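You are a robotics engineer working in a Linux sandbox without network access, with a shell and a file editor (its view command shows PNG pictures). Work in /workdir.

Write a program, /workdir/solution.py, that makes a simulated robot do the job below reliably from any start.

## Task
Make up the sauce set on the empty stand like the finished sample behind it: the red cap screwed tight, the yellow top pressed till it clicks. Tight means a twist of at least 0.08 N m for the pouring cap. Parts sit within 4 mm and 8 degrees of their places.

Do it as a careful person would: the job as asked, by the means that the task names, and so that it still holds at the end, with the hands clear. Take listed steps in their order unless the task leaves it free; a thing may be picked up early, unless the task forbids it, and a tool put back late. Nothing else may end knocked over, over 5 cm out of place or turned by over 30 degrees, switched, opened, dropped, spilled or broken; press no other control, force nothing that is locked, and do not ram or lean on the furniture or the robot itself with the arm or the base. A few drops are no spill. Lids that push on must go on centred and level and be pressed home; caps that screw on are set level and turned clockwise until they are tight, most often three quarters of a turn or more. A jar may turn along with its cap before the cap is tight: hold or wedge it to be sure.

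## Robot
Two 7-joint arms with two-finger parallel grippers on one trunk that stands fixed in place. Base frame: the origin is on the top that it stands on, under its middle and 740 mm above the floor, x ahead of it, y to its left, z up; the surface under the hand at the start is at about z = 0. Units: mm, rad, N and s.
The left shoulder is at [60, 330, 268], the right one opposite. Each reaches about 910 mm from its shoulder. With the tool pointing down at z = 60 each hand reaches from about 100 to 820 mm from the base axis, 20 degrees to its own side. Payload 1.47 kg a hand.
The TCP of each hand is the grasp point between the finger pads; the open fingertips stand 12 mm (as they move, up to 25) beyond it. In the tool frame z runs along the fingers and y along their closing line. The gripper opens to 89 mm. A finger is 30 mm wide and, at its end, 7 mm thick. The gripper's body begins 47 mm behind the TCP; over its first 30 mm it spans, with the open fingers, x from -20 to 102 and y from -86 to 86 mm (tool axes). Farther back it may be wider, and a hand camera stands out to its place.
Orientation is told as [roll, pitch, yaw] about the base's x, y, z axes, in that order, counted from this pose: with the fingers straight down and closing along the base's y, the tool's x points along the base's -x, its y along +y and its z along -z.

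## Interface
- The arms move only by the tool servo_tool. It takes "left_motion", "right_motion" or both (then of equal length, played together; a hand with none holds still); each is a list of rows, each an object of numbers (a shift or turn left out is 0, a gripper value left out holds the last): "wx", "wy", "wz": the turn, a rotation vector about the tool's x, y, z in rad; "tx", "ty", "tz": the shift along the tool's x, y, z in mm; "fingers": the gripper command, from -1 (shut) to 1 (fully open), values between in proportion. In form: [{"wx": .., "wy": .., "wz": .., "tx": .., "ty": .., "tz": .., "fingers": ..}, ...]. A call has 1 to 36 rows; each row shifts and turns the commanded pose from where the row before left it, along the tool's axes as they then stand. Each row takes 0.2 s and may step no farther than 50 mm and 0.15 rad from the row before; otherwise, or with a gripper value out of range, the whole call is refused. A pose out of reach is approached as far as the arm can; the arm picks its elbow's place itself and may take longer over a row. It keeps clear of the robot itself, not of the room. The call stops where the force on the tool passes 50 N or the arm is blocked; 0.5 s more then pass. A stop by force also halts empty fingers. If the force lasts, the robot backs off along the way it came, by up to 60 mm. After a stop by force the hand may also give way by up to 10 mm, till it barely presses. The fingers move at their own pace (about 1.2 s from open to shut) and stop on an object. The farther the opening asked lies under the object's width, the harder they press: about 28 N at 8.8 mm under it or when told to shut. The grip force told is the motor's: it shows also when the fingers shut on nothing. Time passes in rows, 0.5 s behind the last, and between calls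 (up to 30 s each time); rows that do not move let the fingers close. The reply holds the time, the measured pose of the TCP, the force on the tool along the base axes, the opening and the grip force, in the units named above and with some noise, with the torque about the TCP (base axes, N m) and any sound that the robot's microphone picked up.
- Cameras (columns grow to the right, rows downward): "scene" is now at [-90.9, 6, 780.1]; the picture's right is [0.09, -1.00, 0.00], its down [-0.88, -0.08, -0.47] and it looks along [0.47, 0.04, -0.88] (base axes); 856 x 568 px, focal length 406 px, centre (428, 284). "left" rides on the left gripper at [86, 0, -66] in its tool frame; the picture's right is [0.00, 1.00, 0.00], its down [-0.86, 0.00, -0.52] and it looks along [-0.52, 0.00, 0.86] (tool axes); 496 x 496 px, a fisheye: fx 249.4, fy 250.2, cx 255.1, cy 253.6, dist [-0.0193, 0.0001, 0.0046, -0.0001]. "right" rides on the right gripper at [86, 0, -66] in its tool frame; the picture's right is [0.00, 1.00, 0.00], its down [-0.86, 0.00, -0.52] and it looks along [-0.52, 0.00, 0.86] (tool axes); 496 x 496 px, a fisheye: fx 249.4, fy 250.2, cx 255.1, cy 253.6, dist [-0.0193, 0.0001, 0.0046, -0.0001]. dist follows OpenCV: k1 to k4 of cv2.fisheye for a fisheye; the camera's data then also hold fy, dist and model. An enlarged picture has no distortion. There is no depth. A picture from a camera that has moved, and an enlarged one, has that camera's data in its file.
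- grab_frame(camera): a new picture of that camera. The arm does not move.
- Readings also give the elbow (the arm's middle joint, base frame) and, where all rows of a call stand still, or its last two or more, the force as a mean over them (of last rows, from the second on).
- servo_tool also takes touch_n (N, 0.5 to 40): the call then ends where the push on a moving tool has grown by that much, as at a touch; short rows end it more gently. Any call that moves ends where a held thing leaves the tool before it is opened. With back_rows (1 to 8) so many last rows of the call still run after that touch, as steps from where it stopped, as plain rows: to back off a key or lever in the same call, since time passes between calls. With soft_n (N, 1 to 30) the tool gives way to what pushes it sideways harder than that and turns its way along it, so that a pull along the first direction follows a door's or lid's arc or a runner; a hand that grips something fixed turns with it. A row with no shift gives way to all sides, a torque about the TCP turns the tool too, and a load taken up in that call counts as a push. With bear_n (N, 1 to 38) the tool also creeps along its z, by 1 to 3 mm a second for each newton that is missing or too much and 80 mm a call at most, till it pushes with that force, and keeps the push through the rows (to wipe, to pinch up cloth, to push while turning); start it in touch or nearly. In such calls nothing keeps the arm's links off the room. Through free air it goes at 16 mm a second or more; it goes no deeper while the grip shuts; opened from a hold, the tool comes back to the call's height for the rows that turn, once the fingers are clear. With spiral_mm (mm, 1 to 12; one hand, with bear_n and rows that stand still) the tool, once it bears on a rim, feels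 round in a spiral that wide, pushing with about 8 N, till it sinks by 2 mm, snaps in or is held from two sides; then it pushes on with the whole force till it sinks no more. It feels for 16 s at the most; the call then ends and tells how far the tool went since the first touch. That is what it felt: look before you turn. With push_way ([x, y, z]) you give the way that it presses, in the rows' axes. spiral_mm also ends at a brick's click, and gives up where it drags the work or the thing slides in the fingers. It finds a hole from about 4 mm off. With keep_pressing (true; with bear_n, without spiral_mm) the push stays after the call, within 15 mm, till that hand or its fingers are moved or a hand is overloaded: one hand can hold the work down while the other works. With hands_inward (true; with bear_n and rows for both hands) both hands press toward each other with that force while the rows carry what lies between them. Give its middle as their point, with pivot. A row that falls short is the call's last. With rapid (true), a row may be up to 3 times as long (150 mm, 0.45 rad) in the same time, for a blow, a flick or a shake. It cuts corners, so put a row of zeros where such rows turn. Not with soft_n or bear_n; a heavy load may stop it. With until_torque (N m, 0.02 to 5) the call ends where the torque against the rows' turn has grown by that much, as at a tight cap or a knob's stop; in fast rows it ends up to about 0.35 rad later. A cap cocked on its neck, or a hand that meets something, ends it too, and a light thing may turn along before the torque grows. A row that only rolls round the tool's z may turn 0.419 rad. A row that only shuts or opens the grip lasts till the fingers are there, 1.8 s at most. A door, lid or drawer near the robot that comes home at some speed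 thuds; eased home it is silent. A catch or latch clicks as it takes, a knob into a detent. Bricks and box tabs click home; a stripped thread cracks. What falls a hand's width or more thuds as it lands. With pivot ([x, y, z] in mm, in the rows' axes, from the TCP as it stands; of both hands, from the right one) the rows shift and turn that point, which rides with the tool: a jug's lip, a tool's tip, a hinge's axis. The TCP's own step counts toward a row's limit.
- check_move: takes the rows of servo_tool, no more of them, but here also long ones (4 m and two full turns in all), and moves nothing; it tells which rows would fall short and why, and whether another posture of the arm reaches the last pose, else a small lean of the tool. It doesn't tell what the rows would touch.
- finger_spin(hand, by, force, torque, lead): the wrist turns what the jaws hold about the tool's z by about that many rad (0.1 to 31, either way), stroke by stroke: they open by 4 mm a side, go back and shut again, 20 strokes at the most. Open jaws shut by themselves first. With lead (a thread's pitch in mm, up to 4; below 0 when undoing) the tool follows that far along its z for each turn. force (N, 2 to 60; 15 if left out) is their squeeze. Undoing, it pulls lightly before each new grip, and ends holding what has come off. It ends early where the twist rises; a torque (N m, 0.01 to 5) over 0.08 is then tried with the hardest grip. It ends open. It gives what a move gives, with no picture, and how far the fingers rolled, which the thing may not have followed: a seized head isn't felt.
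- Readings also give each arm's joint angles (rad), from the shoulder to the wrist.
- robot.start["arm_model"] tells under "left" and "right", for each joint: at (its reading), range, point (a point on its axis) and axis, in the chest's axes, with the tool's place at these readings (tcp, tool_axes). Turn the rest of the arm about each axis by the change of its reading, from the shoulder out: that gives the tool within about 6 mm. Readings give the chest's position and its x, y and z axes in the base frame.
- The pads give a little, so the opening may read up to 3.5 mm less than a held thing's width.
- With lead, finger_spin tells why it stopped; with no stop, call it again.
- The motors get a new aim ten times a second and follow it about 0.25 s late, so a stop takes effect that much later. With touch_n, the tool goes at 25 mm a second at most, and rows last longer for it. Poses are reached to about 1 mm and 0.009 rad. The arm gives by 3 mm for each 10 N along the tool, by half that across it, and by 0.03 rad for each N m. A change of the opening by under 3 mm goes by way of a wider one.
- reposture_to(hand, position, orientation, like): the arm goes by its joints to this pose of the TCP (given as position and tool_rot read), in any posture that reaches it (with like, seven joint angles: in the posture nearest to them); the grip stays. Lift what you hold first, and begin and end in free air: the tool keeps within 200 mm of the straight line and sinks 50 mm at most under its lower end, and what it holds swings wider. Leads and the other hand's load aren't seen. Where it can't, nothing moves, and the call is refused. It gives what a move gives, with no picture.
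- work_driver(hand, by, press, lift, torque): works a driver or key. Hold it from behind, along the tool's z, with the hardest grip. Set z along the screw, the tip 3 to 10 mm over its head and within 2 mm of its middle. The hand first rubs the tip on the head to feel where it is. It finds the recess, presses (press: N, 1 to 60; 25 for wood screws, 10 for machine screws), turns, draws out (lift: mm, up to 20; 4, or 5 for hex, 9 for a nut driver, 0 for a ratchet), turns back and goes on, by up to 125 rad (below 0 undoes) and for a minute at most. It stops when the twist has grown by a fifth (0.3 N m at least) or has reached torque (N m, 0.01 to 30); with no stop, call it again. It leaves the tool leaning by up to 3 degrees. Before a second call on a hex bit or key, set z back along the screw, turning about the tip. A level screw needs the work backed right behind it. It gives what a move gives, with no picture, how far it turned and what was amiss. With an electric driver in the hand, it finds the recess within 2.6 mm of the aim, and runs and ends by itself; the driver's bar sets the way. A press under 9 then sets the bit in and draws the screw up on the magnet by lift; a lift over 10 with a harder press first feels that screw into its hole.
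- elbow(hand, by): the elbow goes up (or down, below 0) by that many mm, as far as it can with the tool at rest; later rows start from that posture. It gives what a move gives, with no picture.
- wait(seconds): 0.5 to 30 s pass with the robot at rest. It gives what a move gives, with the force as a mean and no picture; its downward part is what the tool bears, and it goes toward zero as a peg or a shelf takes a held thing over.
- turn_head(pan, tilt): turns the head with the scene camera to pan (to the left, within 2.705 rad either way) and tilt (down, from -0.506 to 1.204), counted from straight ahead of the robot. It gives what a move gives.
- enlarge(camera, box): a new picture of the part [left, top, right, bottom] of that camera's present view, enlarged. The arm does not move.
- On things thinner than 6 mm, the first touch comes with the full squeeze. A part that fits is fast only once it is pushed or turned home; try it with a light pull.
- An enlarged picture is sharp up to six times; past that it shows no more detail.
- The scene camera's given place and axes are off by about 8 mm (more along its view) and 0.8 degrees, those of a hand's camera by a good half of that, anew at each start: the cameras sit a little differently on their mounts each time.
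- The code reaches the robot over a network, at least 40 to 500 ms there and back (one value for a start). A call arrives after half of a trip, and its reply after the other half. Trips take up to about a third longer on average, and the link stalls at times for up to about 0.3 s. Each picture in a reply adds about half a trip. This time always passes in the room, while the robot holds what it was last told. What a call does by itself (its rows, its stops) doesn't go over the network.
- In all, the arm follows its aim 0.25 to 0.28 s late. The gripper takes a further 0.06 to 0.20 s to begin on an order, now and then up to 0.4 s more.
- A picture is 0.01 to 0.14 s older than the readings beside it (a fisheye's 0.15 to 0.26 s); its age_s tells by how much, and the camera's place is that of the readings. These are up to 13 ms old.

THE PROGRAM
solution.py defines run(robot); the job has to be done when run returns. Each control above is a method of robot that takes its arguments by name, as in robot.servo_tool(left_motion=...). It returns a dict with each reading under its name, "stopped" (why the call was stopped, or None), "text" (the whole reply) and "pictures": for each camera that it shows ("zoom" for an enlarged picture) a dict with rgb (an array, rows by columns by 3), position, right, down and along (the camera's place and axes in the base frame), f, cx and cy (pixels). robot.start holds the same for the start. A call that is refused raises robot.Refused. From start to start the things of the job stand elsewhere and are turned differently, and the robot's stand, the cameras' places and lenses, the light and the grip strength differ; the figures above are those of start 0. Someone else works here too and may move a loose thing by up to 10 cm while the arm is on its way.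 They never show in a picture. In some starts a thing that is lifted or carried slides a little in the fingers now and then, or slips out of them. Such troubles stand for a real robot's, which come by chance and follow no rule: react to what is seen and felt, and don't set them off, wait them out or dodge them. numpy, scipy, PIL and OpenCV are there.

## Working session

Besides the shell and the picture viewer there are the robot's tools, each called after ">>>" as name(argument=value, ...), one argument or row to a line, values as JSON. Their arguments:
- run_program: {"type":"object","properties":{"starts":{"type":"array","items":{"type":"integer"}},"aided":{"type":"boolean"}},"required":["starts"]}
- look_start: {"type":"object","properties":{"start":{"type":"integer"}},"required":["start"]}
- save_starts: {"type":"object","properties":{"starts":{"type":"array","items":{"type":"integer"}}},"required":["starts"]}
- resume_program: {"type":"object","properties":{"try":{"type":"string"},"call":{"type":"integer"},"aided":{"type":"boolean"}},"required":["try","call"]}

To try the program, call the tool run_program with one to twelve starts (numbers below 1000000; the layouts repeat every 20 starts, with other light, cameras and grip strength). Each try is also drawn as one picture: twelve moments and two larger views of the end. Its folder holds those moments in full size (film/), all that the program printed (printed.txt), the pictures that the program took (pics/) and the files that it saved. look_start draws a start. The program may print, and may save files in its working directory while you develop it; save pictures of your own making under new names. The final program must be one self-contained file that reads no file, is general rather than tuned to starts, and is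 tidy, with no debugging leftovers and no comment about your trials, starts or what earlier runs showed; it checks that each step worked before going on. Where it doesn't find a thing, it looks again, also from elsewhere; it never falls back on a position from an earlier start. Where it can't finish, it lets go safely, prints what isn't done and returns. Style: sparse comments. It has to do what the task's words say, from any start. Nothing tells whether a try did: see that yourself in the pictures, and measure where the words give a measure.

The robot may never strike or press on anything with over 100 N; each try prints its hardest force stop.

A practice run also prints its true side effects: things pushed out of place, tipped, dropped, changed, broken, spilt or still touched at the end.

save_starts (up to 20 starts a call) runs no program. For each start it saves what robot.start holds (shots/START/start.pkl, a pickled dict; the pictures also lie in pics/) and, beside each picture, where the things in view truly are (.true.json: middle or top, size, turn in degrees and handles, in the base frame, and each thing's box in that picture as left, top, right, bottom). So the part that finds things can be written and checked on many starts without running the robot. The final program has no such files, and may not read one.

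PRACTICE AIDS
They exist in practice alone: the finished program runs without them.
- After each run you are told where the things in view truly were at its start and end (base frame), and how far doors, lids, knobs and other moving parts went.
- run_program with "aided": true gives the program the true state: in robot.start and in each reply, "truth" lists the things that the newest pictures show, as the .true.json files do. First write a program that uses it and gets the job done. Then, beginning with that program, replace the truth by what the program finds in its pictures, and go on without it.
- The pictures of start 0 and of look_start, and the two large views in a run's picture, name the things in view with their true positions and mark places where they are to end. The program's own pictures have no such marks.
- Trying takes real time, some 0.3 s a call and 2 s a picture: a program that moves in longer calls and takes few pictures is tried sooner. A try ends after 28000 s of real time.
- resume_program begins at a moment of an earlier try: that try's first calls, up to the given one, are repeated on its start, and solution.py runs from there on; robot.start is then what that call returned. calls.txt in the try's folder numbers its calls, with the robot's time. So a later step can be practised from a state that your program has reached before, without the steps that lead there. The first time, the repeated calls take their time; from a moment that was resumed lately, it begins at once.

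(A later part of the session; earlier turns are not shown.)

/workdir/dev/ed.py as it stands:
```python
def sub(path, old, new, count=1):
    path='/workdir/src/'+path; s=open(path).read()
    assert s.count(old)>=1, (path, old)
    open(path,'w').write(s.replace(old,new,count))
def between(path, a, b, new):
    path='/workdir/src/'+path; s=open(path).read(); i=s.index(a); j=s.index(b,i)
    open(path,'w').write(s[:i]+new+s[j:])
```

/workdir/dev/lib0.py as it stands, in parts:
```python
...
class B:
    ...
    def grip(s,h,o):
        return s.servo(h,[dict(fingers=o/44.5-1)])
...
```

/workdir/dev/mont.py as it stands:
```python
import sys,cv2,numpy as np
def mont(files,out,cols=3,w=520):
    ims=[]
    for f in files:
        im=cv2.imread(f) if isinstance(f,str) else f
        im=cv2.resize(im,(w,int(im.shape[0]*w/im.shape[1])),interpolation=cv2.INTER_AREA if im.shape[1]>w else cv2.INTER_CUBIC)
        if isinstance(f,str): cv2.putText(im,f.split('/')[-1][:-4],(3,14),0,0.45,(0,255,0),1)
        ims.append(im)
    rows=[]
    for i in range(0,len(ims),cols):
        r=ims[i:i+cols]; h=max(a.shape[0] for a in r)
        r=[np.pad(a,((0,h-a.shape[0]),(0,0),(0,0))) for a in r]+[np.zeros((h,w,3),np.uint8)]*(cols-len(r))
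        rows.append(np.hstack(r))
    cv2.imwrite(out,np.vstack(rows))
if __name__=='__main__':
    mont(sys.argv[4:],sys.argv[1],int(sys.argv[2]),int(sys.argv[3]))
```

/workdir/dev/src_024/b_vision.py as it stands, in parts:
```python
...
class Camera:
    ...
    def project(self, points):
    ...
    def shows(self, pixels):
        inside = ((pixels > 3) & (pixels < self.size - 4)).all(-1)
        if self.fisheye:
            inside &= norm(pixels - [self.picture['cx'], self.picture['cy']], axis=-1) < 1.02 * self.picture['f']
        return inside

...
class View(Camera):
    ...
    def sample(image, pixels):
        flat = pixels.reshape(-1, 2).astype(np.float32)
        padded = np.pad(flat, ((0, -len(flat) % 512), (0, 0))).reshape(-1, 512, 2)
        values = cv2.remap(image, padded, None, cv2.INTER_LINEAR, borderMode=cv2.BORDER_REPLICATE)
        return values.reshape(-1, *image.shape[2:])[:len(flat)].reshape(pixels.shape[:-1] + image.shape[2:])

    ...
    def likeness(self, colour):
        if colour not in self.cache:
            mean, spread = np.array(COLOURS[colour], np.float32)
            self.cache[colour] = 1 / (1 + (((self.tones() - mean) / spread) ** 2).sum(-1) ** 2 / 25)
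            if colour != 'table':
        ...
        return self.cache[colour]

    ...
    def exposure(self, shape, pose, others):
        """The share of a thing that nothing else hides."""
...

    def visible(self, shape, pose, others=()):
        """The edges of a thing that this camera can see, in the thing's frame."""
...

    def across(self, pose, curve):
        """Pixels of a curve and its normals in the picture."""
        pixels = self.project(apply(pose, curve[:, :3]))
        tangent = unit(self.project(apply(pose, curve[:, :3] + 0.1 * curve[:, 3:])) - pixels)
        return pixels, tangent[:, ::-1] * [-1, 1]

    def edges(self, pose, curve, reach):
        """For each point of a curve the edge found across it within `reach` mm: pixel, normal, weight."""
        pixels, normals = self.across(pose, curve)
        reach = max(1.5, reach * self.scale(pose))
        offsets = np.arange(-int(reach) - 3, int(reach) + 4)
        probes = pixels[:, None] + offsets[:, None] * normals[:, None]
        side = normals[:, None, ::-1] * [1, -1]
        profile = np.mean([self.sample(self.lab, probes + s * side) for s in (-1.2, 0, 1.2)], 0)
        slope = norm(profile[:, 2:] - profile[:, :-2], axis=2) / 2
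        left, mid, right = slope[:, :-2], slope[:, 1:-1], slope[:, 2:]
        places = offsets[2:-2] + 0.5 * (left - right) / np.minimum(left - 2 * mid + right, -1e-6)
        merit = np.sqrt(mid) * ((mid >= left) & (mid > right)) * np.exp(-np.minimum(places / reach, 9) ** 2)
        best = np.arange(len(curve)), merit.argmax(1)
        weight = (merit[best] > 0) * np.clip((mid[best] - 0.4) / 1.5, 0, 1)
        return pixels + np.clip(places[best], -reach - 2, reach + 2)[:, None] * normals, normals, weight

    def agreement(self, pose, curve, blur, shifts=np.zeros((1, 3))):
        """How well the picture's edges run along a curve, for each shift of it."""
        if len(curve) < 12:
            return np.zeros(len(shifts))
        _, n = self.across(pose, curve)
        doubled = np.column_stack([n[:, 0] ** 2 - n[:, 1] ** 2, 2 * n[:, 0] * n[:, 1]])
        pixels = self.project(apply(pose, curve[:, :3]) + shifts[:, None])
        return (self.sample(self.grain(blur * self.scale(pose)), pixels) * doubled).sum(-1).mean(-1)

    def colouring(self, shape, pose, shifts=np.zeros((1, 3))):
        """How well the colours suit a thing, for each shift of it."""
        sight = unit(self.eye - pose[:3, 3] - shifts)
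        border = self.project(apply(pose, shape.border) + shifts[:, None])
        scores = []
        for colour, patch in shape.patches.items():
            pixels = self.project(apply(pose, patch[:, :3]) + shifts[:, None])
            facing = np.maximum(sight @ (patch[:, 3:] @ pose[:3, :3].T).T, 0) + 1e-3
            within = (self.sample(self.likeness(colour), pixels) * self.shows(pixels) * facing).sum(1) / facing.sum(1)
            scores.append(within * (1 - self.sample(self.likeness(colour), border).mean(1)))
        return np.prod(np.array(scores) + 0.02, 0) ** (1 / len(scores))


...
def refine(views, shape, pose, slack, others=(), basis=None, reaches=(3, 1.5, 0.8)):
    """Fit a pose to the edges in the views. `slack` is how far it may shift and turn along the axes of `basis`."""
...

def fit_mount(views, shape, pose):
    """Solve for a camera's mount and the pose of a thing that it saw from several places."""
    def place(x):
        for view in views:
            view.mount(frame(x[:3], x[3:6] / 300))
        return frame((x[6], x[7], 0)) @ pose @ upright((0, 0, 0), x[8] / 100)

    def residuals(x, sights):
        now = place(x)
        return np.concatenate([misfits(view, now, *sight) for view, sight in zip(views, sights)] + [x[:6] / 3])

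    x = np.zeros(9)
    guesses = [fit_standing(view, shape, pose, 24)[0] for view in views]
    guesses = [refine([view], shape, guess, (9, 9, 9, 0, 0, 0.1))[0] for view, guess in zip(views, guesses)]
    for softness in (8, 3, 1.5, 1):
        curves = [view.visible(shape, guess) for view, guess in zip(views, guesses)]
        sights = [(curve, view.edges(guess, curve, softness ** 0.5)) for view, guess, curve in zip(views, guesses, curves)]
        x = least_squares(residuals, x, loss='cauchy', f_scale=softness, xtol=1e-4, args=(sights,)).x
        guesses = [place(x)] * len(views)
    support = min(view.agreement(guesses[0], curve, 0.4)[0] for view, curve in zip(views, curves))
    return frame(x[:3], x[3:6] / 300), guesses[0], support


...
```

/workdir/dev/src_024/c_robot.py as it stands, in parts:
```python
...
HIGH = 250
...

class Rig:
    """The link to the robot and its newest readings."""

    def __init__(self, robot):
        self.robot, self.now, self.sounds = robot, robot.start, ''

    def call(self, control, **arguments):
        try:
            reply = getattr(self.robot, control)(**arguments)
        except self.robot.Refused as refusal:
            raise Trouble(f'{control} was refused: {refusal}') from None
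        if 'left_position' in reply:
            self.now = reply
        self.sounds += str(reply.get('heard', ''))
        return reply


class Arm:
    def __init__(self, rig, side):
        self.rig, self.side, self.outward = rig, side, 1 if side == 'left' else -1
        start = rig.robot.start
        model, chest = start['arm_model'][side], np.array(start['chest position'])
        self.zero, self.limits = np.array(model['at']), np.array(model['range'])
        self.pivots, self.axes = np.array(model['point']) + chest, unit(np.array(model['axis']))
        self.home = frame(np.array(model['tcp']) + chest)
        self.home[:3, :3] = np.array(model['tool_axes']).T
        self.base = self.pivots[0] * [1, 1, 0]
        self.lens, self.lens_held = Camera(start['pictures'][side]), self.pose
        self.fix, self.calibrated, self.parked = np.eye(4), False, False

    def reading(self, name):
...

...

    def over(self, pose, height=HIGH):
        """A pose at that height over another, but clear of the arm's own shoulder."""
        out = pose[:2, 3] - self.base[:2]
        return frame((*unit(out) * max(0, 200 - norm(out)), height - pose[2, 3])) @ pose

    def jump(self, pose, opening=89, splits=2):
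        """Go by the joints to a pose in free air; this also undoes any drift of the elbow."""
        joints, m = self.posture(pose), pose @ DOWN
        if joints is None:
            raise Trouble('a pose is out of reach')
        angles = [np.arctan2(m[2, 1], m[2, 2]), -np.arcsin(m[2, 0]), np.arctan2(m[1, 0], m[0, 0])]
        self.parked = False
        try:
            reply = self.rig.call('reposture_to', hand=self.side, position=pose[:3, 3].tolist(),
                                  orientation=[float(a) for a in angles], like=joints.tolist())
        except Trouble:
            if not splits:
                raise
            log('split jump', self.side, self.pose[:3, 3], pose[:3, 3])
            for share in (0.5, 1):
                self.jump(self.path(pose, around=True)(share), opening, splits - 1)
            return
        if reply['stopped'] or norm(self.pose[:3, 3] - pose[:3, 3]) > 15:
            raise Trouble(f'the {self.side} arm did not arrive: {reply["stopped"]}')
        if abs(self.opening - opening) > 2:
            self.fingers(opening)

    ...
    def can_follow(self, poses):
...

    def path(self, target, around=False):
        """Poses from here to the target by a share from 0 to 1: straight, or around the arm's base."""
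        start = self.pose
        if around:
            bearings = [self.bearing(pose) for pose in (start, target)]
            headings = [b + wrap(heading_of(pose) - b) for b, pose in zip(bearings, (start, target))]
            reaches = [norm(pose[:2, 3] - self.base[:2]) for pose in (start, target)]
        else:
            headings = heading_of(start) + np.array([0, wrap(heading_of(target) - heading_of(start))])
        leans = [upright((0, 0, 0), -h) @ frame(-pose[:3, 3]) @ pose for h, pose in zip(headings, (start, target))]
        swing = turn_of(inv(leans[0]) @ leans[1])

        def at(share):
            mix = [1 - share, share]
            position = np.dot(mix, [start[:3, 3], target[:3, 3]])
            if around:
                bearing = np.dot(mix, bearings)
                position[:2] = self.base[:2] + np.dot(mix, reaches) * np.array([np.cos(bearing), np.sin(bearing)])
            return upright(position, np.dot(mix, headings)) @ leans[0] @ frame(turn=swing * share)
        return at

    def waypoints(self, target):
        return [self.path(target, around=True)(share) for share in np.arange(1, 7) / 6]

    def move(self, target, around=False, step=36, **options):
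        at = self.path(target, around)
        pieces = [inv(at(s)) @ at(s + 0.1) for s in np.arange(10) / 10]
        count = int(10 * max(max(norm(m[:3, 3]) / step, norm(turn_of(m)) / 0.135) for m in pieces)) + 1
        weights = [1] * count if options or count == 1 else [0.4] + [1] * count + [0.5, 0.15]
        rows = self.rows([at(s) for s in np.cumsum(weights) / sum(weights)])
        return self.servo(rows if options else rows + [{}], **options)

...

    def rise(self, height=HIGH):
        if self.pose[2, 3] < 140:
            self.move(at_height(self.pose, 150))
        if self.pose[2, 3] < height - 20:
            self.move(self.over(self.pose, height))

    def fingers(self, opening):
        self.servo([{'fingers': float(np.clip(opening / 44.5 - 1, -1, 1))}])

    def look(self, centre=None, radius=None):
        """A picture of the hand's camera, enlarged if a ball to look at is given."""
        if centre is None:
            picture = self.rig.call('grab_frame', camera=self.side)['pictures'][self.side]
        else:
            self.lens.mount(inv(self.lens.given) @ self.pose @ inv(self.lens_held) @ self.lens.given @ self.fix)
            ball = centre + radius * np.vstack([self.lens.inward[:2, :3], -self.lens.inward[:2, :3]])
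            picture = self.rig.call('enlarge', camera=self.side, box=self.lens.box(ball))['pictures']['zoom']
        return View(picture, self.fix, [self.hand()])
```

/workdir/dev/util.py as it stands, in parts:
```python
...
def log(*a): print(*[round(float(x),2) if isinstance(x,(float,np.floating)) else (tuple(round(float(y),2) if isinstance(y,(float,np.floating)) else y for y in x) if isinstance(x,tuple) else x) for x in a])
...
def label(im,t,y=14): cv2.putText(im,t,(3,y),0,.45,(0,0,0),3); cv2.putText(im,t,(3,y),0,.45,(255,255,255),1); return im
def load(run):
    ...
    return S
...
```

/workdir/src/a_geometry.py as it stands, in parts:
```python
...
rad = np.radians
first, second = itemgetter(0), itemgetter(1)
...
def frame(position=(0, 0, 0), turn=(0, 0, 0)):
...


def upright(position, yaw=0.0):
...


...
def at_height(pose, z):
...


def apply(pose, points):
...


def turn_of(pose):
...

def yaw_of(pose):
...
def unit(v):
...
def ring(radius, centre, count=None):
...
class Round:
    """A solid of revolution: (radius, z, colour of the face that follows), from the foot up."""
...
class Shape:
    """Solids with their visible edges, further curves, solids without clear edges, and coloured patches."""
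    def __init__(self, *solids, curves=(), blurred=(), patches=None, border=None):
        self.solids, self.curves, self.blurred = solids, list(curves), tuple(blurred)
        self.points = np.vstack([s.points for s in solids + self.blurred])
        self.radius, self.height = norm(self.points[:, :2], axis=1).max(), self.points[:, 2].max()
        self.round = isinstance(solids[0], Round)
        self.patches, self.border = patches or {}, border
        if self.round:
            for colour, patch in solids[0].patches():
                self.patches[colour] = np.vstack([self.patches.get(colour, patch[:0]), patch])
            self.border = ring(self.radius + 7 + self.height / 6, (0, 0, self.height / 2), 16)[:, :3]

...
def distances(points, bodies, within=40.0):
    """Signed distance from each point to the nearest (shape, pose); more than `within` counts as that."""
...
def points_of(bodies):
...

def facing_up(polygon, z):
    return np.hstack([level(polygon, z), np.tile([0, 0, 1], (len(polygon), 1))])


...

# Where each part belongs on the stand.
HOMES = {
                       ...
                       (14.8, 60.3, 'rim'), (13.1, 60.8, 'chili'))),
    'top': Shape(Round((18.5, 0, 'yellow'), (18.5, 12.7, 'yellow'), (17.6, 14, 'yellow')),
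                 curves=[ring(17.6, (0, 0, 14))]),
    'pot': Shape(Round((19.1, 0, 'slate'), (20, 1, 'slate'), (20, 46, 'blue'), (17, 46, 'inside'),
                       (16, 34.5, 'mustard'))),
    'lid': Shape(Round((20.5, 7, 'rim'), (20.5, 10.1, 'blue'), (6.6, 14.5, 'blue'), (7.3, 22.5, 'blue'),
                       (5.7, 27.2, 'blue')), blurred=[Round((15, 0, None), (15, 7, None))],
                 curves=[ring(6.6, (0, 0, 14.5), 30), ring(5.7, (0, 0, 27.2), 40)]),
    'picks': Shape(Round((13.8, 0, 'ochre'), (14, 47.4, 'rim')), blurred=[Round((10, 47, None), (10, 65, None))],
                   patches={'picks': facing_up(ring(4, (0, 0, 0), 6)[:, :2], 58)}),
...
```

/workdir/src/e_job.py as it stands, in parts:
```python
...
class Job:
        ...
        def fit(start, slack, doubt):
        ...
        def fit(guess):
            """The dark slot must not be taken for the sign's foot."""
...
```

```bash
cd /workdir; grep -h DROP runs/025_*/log.txt | cut -c12-; head -c 3000 runs/025_start6/log.txt | tail -12; grep -v HELD runs/025_start6/log.txt | sed -n '14,26p' | cut -c1-420
```

```text
DROP top 100 -0.15 [-1.95 -4.78  0.  ] z 7.0 tilt 0
DROP cap 100 -0.4 [-71.03 -16.24   0.  ] z 17.0 tilt 0
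 DROP lid 100 -0.15 [-2.63  9.14  0.4 ] z 14.0 tilt 0
 DROP picks 100 0.15 [ 72.42  -0.17 -18.5 ] z 14.0 tilt 90
 DROP pot 100 0.15 [16.17 76.02 -3.  ] z 20.0 tilt 90
 DROP tin 100 -0.7 [ 15.06   3.16 -12.4 ] z 18.0 tilt 90
 DROP bottle 100 0.7 [ -6.56  28.71 -20.6 ] z 23.0 tilt 92
 DROP sign 100 -0.4 [-11.38  25.28 -35.  ] z 31.0 tilt 90
DROP top 70 0 [26.24 21.3   0.  ] z 7.0 tilt 0
DROP cap 70 -0.15 [-1.52  5.    0.  ] z 17.0 tilt 0
 DROP lid 70 -0.4 [-1.4   3.08  0.4 ] z 14.0 tilt 0
 DROP picks 70 0.4 [-22.81  -0.37 -18.5 ] z 14.0 tilt 90
 DROP pot 70 -0.4 [ 39.22 -56.8   -3.  ] z 20.0 tilt 90
 DROP tin 70 -0.15 [-61.15   1.5  -12.4 ] z 18.0 tilt 90
 DROP bottle 70 -0.7 [ 15.95  27.2  -20.6 ] z 23.0 tilt 92
 DROP sign 70 0.15 [ -3.99 114.49 -43.  ] z 23.0 tilt 90
DROP top 70 0.15 [-1.86 -9.24  0.  ] z 7.0 tilt 180
DROP cap 70 -0.7 [-29.01  39.87   0.  ] z 17.0 tilt 0
 DROP lid 70 0.7 [ 13.69 -43.39  -0.6 ] z 13.0 tilt 130
 DROP picks 70 0.4 [  68.38 -102.61  -18.5 ] z 14.0 tilt 90
 DROP pot 70 0.15 [-44.58  59.28  -3.  ] z 20.0 tilt 90
 DROP tin 70 0.4 [19.93  9.82  0.6 ] z 31.0 tilt 0
 DROP bottle 70 0.4 [ 22.46 -14.6    0.4 ] z 44.0 tilt 0
 DROP sign 70 0.4 [ 66.38  54.45 -63.  ] z 3.0 tilt 90
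DROP top 40 0.4 [ 17.36 -42.5    0.  ] z 7.0 tilt 0
DROP cap 40 0.15 [ -8.52 -25.94   0.  ] z 17.0 tilt 0
 DROP lid 40 0.7 [ 3.69 -2.38  0.4 ] z 14.0 tilt 0
 DROP picks 40 -0.15 [ 6.33 -0.62  0.5 ] z 33.0 tilt 0
 DROP pot 40 0.4 [-58.22  21.89  -3.  ] z 20.0 tilt 90
 DROP tin 40 0.4 [23.61 23.92  0.6 ] z 31.0 tilt 0
 DROP bottle 40 -0.4 [-15.1 -19.2   0.4] z 44.0 tilt 0
 DROP sign 40 -0.4 [  1.11  50.21 -37.  ] z 29.0 tilt 98
DROP top 70 -0.15 [-2.79 -6.45  0.  ] z 7.0 tilt 0
DROP top 100 -0.4 [-22.92  -3.02   0.  ] z 7.0 tilt 0
DROP cap 100 -0.15 [-38.2   -2.85   0.  ] z 17.0 tilt 0
 DROP lid 100 -0.15 [4.77 9.88 0.4 ] z 14.0 tilt 0
 DROP picks 100 0.15 [  2.43  56.41 -18.5 ] z 14.0 tilt 90
 DROP pot 100 0.15 [54.91 62.13  0.  ] z 23.0 tilt 180
 DROP bottle 100 0 [ 48.04  47.85 -20.6 ] z 23.0 tilt 92
 DROP sign 100 0.7 [ -1.29   5.69 -35.  ] z 31.0 tilt 90
 130.0 #81    REPLY servo_tool {'left hand out of reach, approached as far as the arm can': "row 1 (row 1: the arm would meet the robot's body; short by 4.0 mm and 0.0 rad)"}
 130.0 #81 >>> the left arm fell short
 130.8 #82    TRUTH pouring cap [22.0, 88.0, 17.0] -> [9.0, 83.0, 17.0] yaw 22.0 tilt 90
 130.8 #82    REPLY servo_tool {'left hand out of reach, approached as far as the arm can': "row 1 (row 1: the arm would meet the robot's body; short by 6.0 mm and 0.0 rad)"}
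 130.8 #82 >>> Trouble: the left arm fell short.
 131.6 #83    REPLY servo_tool {'left hand out of reach, approached as far as the arm can': "row 1 (row 1: the arm would meet the robot's body; short by 6.0 mm and 0.0 rad)"}
 131.6 #83 >>> Trouble: the left arm fell short.
 132.3 #84    REPLY servo_tool {'left hand out of reach, approached as far as the arm can': "row 1 (row 1: the arm would meet the robot's body; short by 6.0 mm and 0.0 rad)"}
 132.3 #84 >>> Trouble: the left arm fell short.
 133.1 #85    REPLY servo_tool {'left hand out of reach, approached as far as the arm can': "row 1 (row 1: the arm would meet the robot's body; short by 7.0 mm and 0.0 rad)"}
 133.1 #85 >>> Trouble: the left arm fell short.
 133.8 #86    REPLY servo_tool {'left hand out of reach, approached as far as the arm can': "row 1 (row 1: the arm would meet the robot's body; sho 118.8 #74 measure cap 0.86 [-0.7  -0.33  0.  ] [0. 0. 0.]
 127.7 #79    TRUTH pouring cap [311.0, 203.0, 89.0] -> [224.0, 167.0, 17.0] yaw 22.0 tilt 90
 129.3 #80    TRUTH pouring cap [224.0, 167.0, 17.0] -> [61.0, 103.0, 17.0] yaw -158.0 tilt 90
 130.0 #81    TRUTH pouring cap [61.0, 103.0, 17.0] -> [22.0, 88.0, 17.0] yaw 21.0 tilt 90
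 130.0 #81    REPLY servo_tool {'left hand out of reach, approached as far as the arm can': "row 1 (row 1: the arm would meet the robot's body; short by 4.0 mm and 0.0 rad)"}
 130.0 #81 >>> the left arm fell short
 130.8 #82    TRUTH pouring cap [22.0, 88.0, 17.0] -> [9.0, 83.0, 17.0] yaw 22.0 tilt 90
 130.8 #82    REPLY servo_tool {'left hand out of reach, approached as far as the arm can': "row 1 (row 1: the arm would meet the robot's body; short by 6.0 mm and 0.0 rad)"}
 130.8 #82 >>> Trouble: the left arm fell short.
 131.6 #83    REPLY servo_tool {'left hand out of reach, approached as far as the arm can': "row 1 (row 1: the arm would meet the robot's body; short by 6.0 mm and 0.0 rad)"}
 131.6 #83 >>> Trouble: the left arm fell short.
 132.3 #84    REPLY servo_tool {'left hand out of reach, approached as far as the arm can': "row 1 (row 1: the arm would meet the robot's body; short by 6.0 mm and 0.0 rad)"}
 132.3 #84 >>> Trouble: the left arm fell short.
```

```bash
cd /workdir && cat > dev/t30.py <<'E'
from util import *
import re
ims=[]
for run in ('025_start0','025_start1','025_start2','025_start3','025_start7'):
    S={p['n']:p for p in load(run)}
    for l in open(f'runs/{run}/log.txt'):
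        m=re.match(r'\s*\S+ #(\d+) DROP (\w+).* tilt (\d+)',l)
        if m and (m[2]=='sign' or (run in('025_start2','025_start0') and int(m[3])>0)):
            p=S[int(m[1])+1]; ims.append(label(cv2.resize(p['rgb'][:,:,::-1],(360,360),interpolation=cv2.INTER_AREA).copy(),run+' '+m[2]))
    if run=='025_start2':
        L=[p for p in S.values() if p['tag']=='after']; ims+=[cv2.resize(p['rgb'][:,:,::-1],(360,360),interpolation=cv2.INTER_AREA) for p in (L[0],L[3])]
cv2.imwrite('dev/m.png',np.vstack([np.hstack((ims+[ims[0]*0]*4)[i:i+4]) for i in range(0,len(ims),4)]))
E
python3 dev/t30.py
```

```text
(no output)
```

View /workdir/dev/m.png

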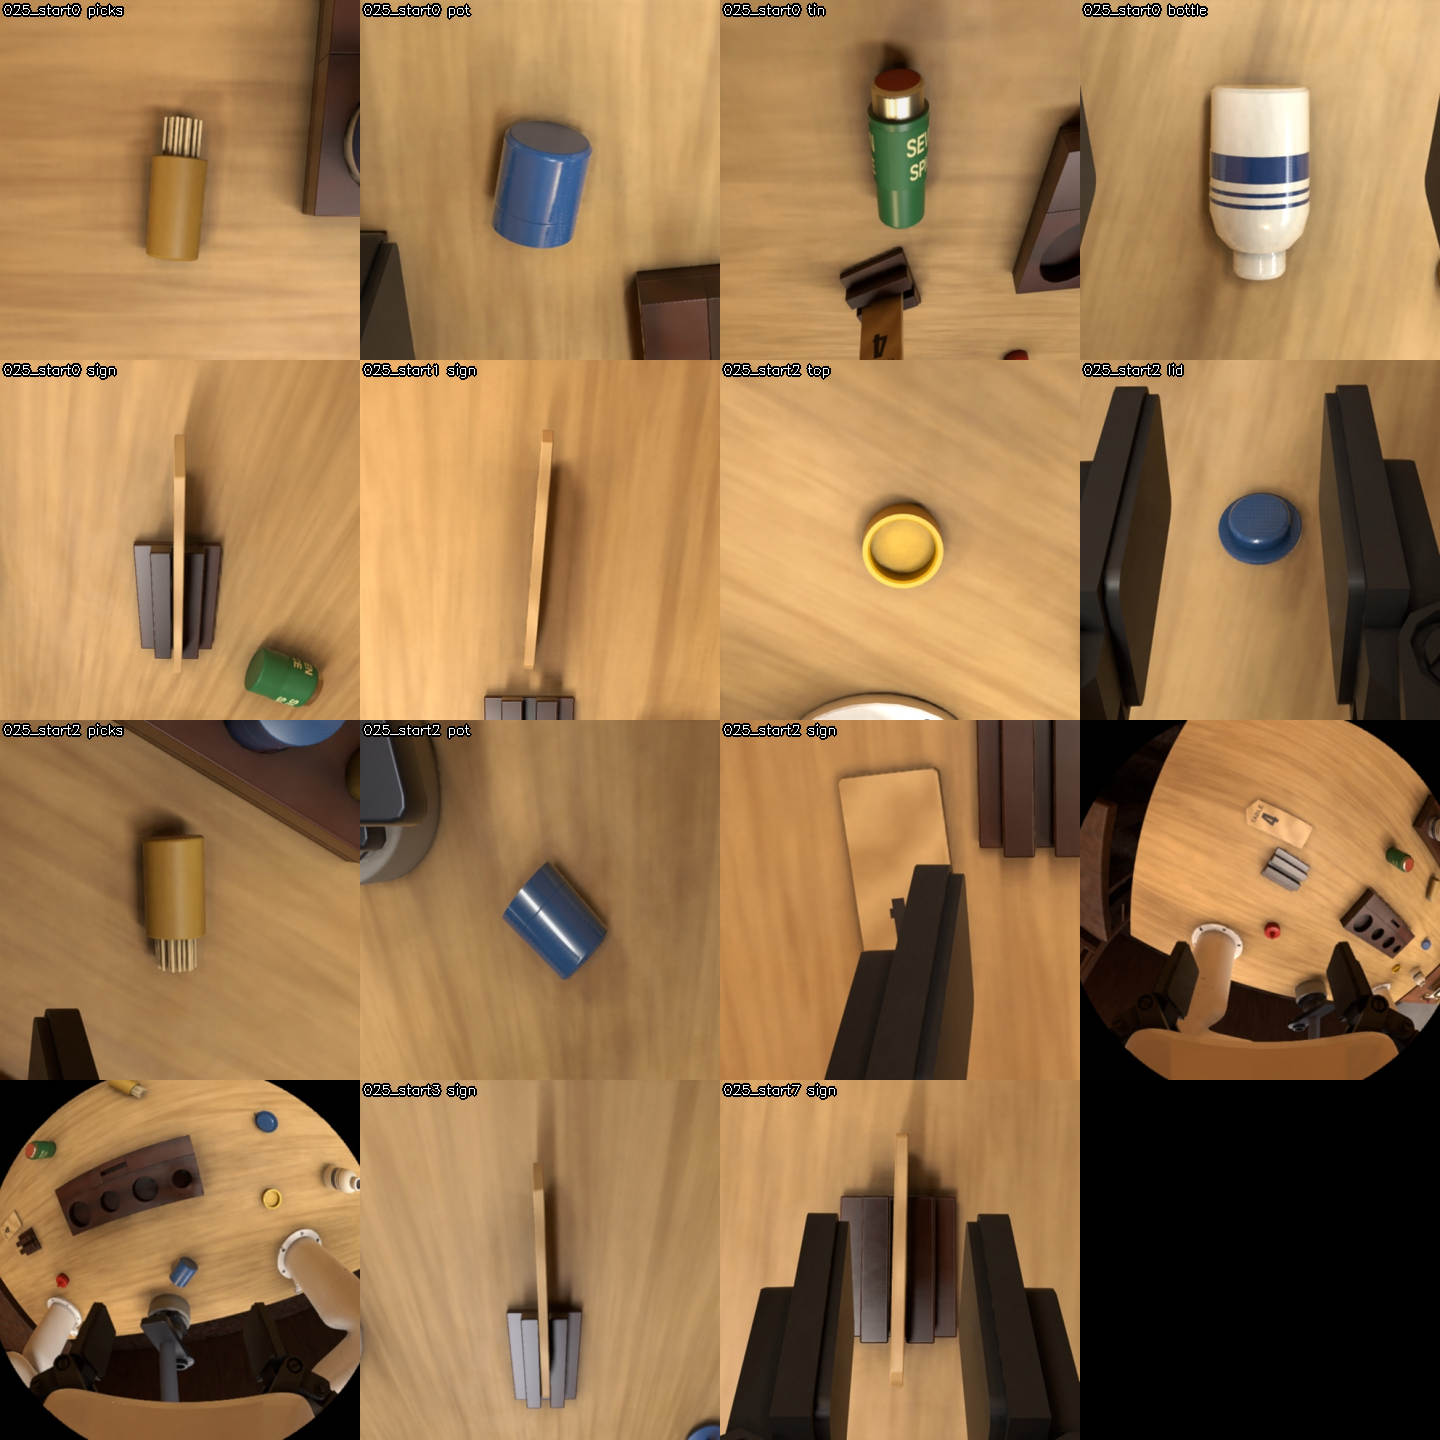

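```bash
cd /workdir && python3 - <<'E'
import sys; sys.path.insert(0,'dev')
from ed import *
# ---- geometry
sub('a_geometry.py','''def facing_up(''','''def lowest(bodies):
    return points_of(bodies)[:, 2].min()


def headroom(bodies, obstacles, margin=12):
    """How far the bodies must go up to pass over the table and the obstacles."""
    points, needs = points_of(bodies), [margin - lowest(bodies)]
    for shape, pose in obstacles:
        inward = inv(upright(pose[:3, 3], yaw_of(pose)))
        extent, local = apply(inward @ pose, shape.points), apply(inward, points)
        over = ((local > extent.min(0) - margin) & (local < extent.max(0) + margin))[:, :2].all(1)
        needs.append(extent[:, 2].max() + margin - local[over, 2].min(initial=np.inf))
    return max(needs)


def facing_up(''')
sub('a_geometry.py','''        self.round = isinstance(solids[0], Round)
''','''        self.round, self.middle = isinstance(solids[0], Round), np.array([0, 0, self.height / 2])
''')
sub('a_geometry.py',"(0, 0, self.height / 2), 16)","self.middle, 16)")
between('a_geometry.py',"    'top': Shape(","    'pot': Shape(","""    'top': Shape(Round((15.4, 11.5, 'inside'), (15.4, 0, 'rim'), (18.5, 0, 'yellow'), (18.5, 12.7, 'yellow'),
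                       (17.6, 14, 'yellow')), curves=[ring(17.6, (0, 0, 14))]),
""")
between('a_geometry.py',"    'lid': Shape(","    'picks': Shape(","""    'lid': Shape(Round((15.5, 0, 'plug'), (15.5, 7, 'plug'), (20.5, 7, 'rim'), (20.5, 10.1, 'blue'), (6.6, 14.5, 'blue'),
                       (7.3, 22.5, 'blue'), (5.7, 27.2, 'blue')),
                 curves=[ring(6.6, (0, 0, 14.5), 30), ring(5.7, (0, 0, 27.2), 40)]),
""")
sub('a_geometry.py','''# Where each part belongs''','''# What a part mostly looks like, whichever way it lies.
TINTS = {'tin': ('green',), 'bottle': ('white', 'blue'), 'pot': ('blue', 'slate'), 'picks': ('ochre', 'mustard'),
         'lid': ('blue', 'slate'), 'cap': ('red',), 'top': ('yellow',), 'sign': ()}

# Where each part belongs''')
# ---- vision
between('b_vision.py',"    def across(","    def edges(",'''    def across(self, pose, curve, shifts=0):
        """Pixels of a curve and its normals in the picture."""
        pixels = self.project(apply(pose, curve[:, :3]) + shifts)
        tangent = unit(self.project(apply(pose, curve[:, :3] + 0.1 * curve[:, 3:]) + shifts) - pixels)
        return pixels, tangent[..., ::-1] * [-1, 1]

''')
between('b_vision.py',"        _, n = self.across(pose, curve)","        return (self.sample(self.grain",'''        pixels, n = self.across(pose, curve, shifts[:, None])
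        doubled = np.stack([n[..., 0] ** 2 - n[..., 1] ** 2, 2 * n[..., 0] * n[..., 1]], -1)
''')
sub('b_vision.py','''    def colouring(self''','''    def tinted(self, tints, points):
        """The share of the points, along the last axis but one, that show one of the colours."""
        pixels = self.project(points)
        return (np.max([self.sample(self.likeness(tint), pixels) for tint in tints], 0) * self.shows(pixels)).mean(-1)

    def colouring(self''')
sub('b_vision.py','''def fit_mount(''','''def attitudes(shape):
    """The ways in which a thing may have come to lie, with its middle at the origin."""
    if shape.round:
        ways = [((0, lean, 0), max(1, round(24 * np.sin(lean)))) for lean in rad(np.arange(0, 181, 15))]
    else:
        ways = [(turn, 48) for turn in ((np.pi / 2, 0, 0), (0, np.pi / 2, 0), (0, 0, 0))]
    return [upright((0, 0, 0), 2 * np.pi * k / count) @ frame(turn=turn) @ frame(-shape.middle)
            for turn, count in ways for k in range(count)]


def hunt(views, shape, tints, places, step, others):
    """Fits of a thing that lies in any way with its middle at one of `places`, as (merit, pose), the best first."""
    places = places[(distances(places, others, 10) > 2) & (sum(v.shows(v.project(places)) for v in views) > 1)]
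    if tints:
        ball = places[:, None] + 8 * np.vstack([np.eye(3), -np.eye(3)])
        places = places[np.argsort(-sum(np.log(view.tinted(tints, ball) + 0.1) for view in views))[:800]]
    starts, fits = [], []
    for attitude in attitudes(shape):
        floors = places[:, 2] + lowest([(shape, attitude)])
        free = places[(floors > -0.6 * step) & (floors < (np.inf if tints else 8 + step / 2))]
        if len(free):
            pose = frame(free[0] if tints else free.mean(0)) @ attitude
            curves = [view.visible(shape, pose) for view in views]
            scores = sum(view.agreement(attitude, curve[::len(curve) // 50 + 1], 0.6 * step, free, pose)
                         for view, curve in zip(views, curves))
            starts.append((scores.max(), frame(free[scores.argmax()]) @ attitude))
    for _, start in sorted(starts, key=first, reverse=True)[:24]:
        clear = [view for view in views if view.exposure(shape, start, others) > 0.5]
        if len(clear) > 1:
            pose, merit = refine(clear, shape, start, (9, 9, 9, 0.3, 0.3, 0.3), others,
                                 frame(apply(start, shape.middle)), (step, step / 2, 1.5, 0.8))
            core = apply(pose, 0.6 * (shape.points[::5] - shape.middle) + shape.middle)
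            merit *= np.mean([view.tinted(tints, core) for view in clear]) ** 0.5 if tints else 1
            length = sum(len(view.visible(shape, pose, others)) for view in clear)
            fits.append((merit * length ** 0.4, merit, pose))
    return [fit[1:] for fit in sorted(fits, key=first, reverse=True)]


def fit_mount(''')
sub('b_vision.py',"agreement(attitude, curve[::len(curve) // 50 + 1], 0.6 * step, free, pose)","agreement(pose, curve[::len(curve) // 50 + 1], 0.6 * step, free - near)")
sub('b_vision.py',"            pose = frame(free[0] if tints else free.mean(0)) @ attitude\n","            near = free[0] if tints else free.mean(0)\n            pose = frame(near) @ attitude\n")
# ---- robot
sub('c_robot.py',"        self.fix, self.calibrated, self.parked = np.eye(4), False, False\n","        self.fix, self.calibrated, self.parked, self.width = np.eye(4), False, False, 0\n")
between('c_robot.py',"    def path(self","        if around:",'''    def path(self, target, around=False, start=None):
        """Poses from here to the target by a share from 0 to 1: straight, or around the arm's base."""
        start = self.pose if start is None else start
''')
between('c_robot.py',"    def waypoints(","        weights = ",'''    def move(self, target, around=False, step=36, **options):
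        at = self.path(target, around)
        count = rows_needed(at, step)
''')
sub('c_robot.py','''class Rig:''','''def rows_needed(path, step):
    pieces = [inv(path(share)) @ path(share + 0.1) for share in np.arange(10) / 10]
    return int(10 * max(max(norm(m[:3, 3]) / step, norm(turn_of(m)) / 0.135) for m in pieces)) + 1


class Rig:''')
between('c_robot.py',"    def rise(self","    def fingers(",'''    def rise(self):
        """Go up into free air, away from the arm's own shoulder."""
        for height in (150, HIGH):
            pose = self.pose
            if pose[2, 3] < height - 15:
                ways = [at_height(pose, height)] * (height < HIGH) + [self.over(pose, height, room) for room in (200, 330)]
                self.move(next((way for way in ways if self.can_follow([way])), ways[0]))

''')
between('c_robot.py',"    def over(self","    def jump(",'''    def over(self, pose, height=HIGH, room=200):
        """A pose at that height over another, but clear of the arm's own shoulder."""
        out = pose[:2, 3] - self.base[:2]
        return frame((*unit(out) * max(0, room - norm(out)), height - pose[2, 3])) @ pose

''')
sub('c_robot.py','''    def look(self''','''    def grip(self, width):
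        self.width = width
        self.fingers(width - 12)
        return self.gripping()

    def gripping(self):
        return -4.5 < self.opening - self.width < 3 and self.reading('grip_force') > 8

    def look(self''')
E
sed -n '/^def hunt/,/^def fit_mount/p' src/b_vision.py | head -5
```

```text
def hunt(views, shape, tints, places, step, others):
    """Fits of a thing that lies in any way with its middle at one of `places`, as (merit, pose), the best first."""
    places = places[(distances(places, others, 10) > 2) & (sum(v.shows(v.project(places)) for v in views) > 1)]
    if tints:
        ball = places[:, None] + 8 * np.vstack([np.eye(3), -np.eye(3)])
```

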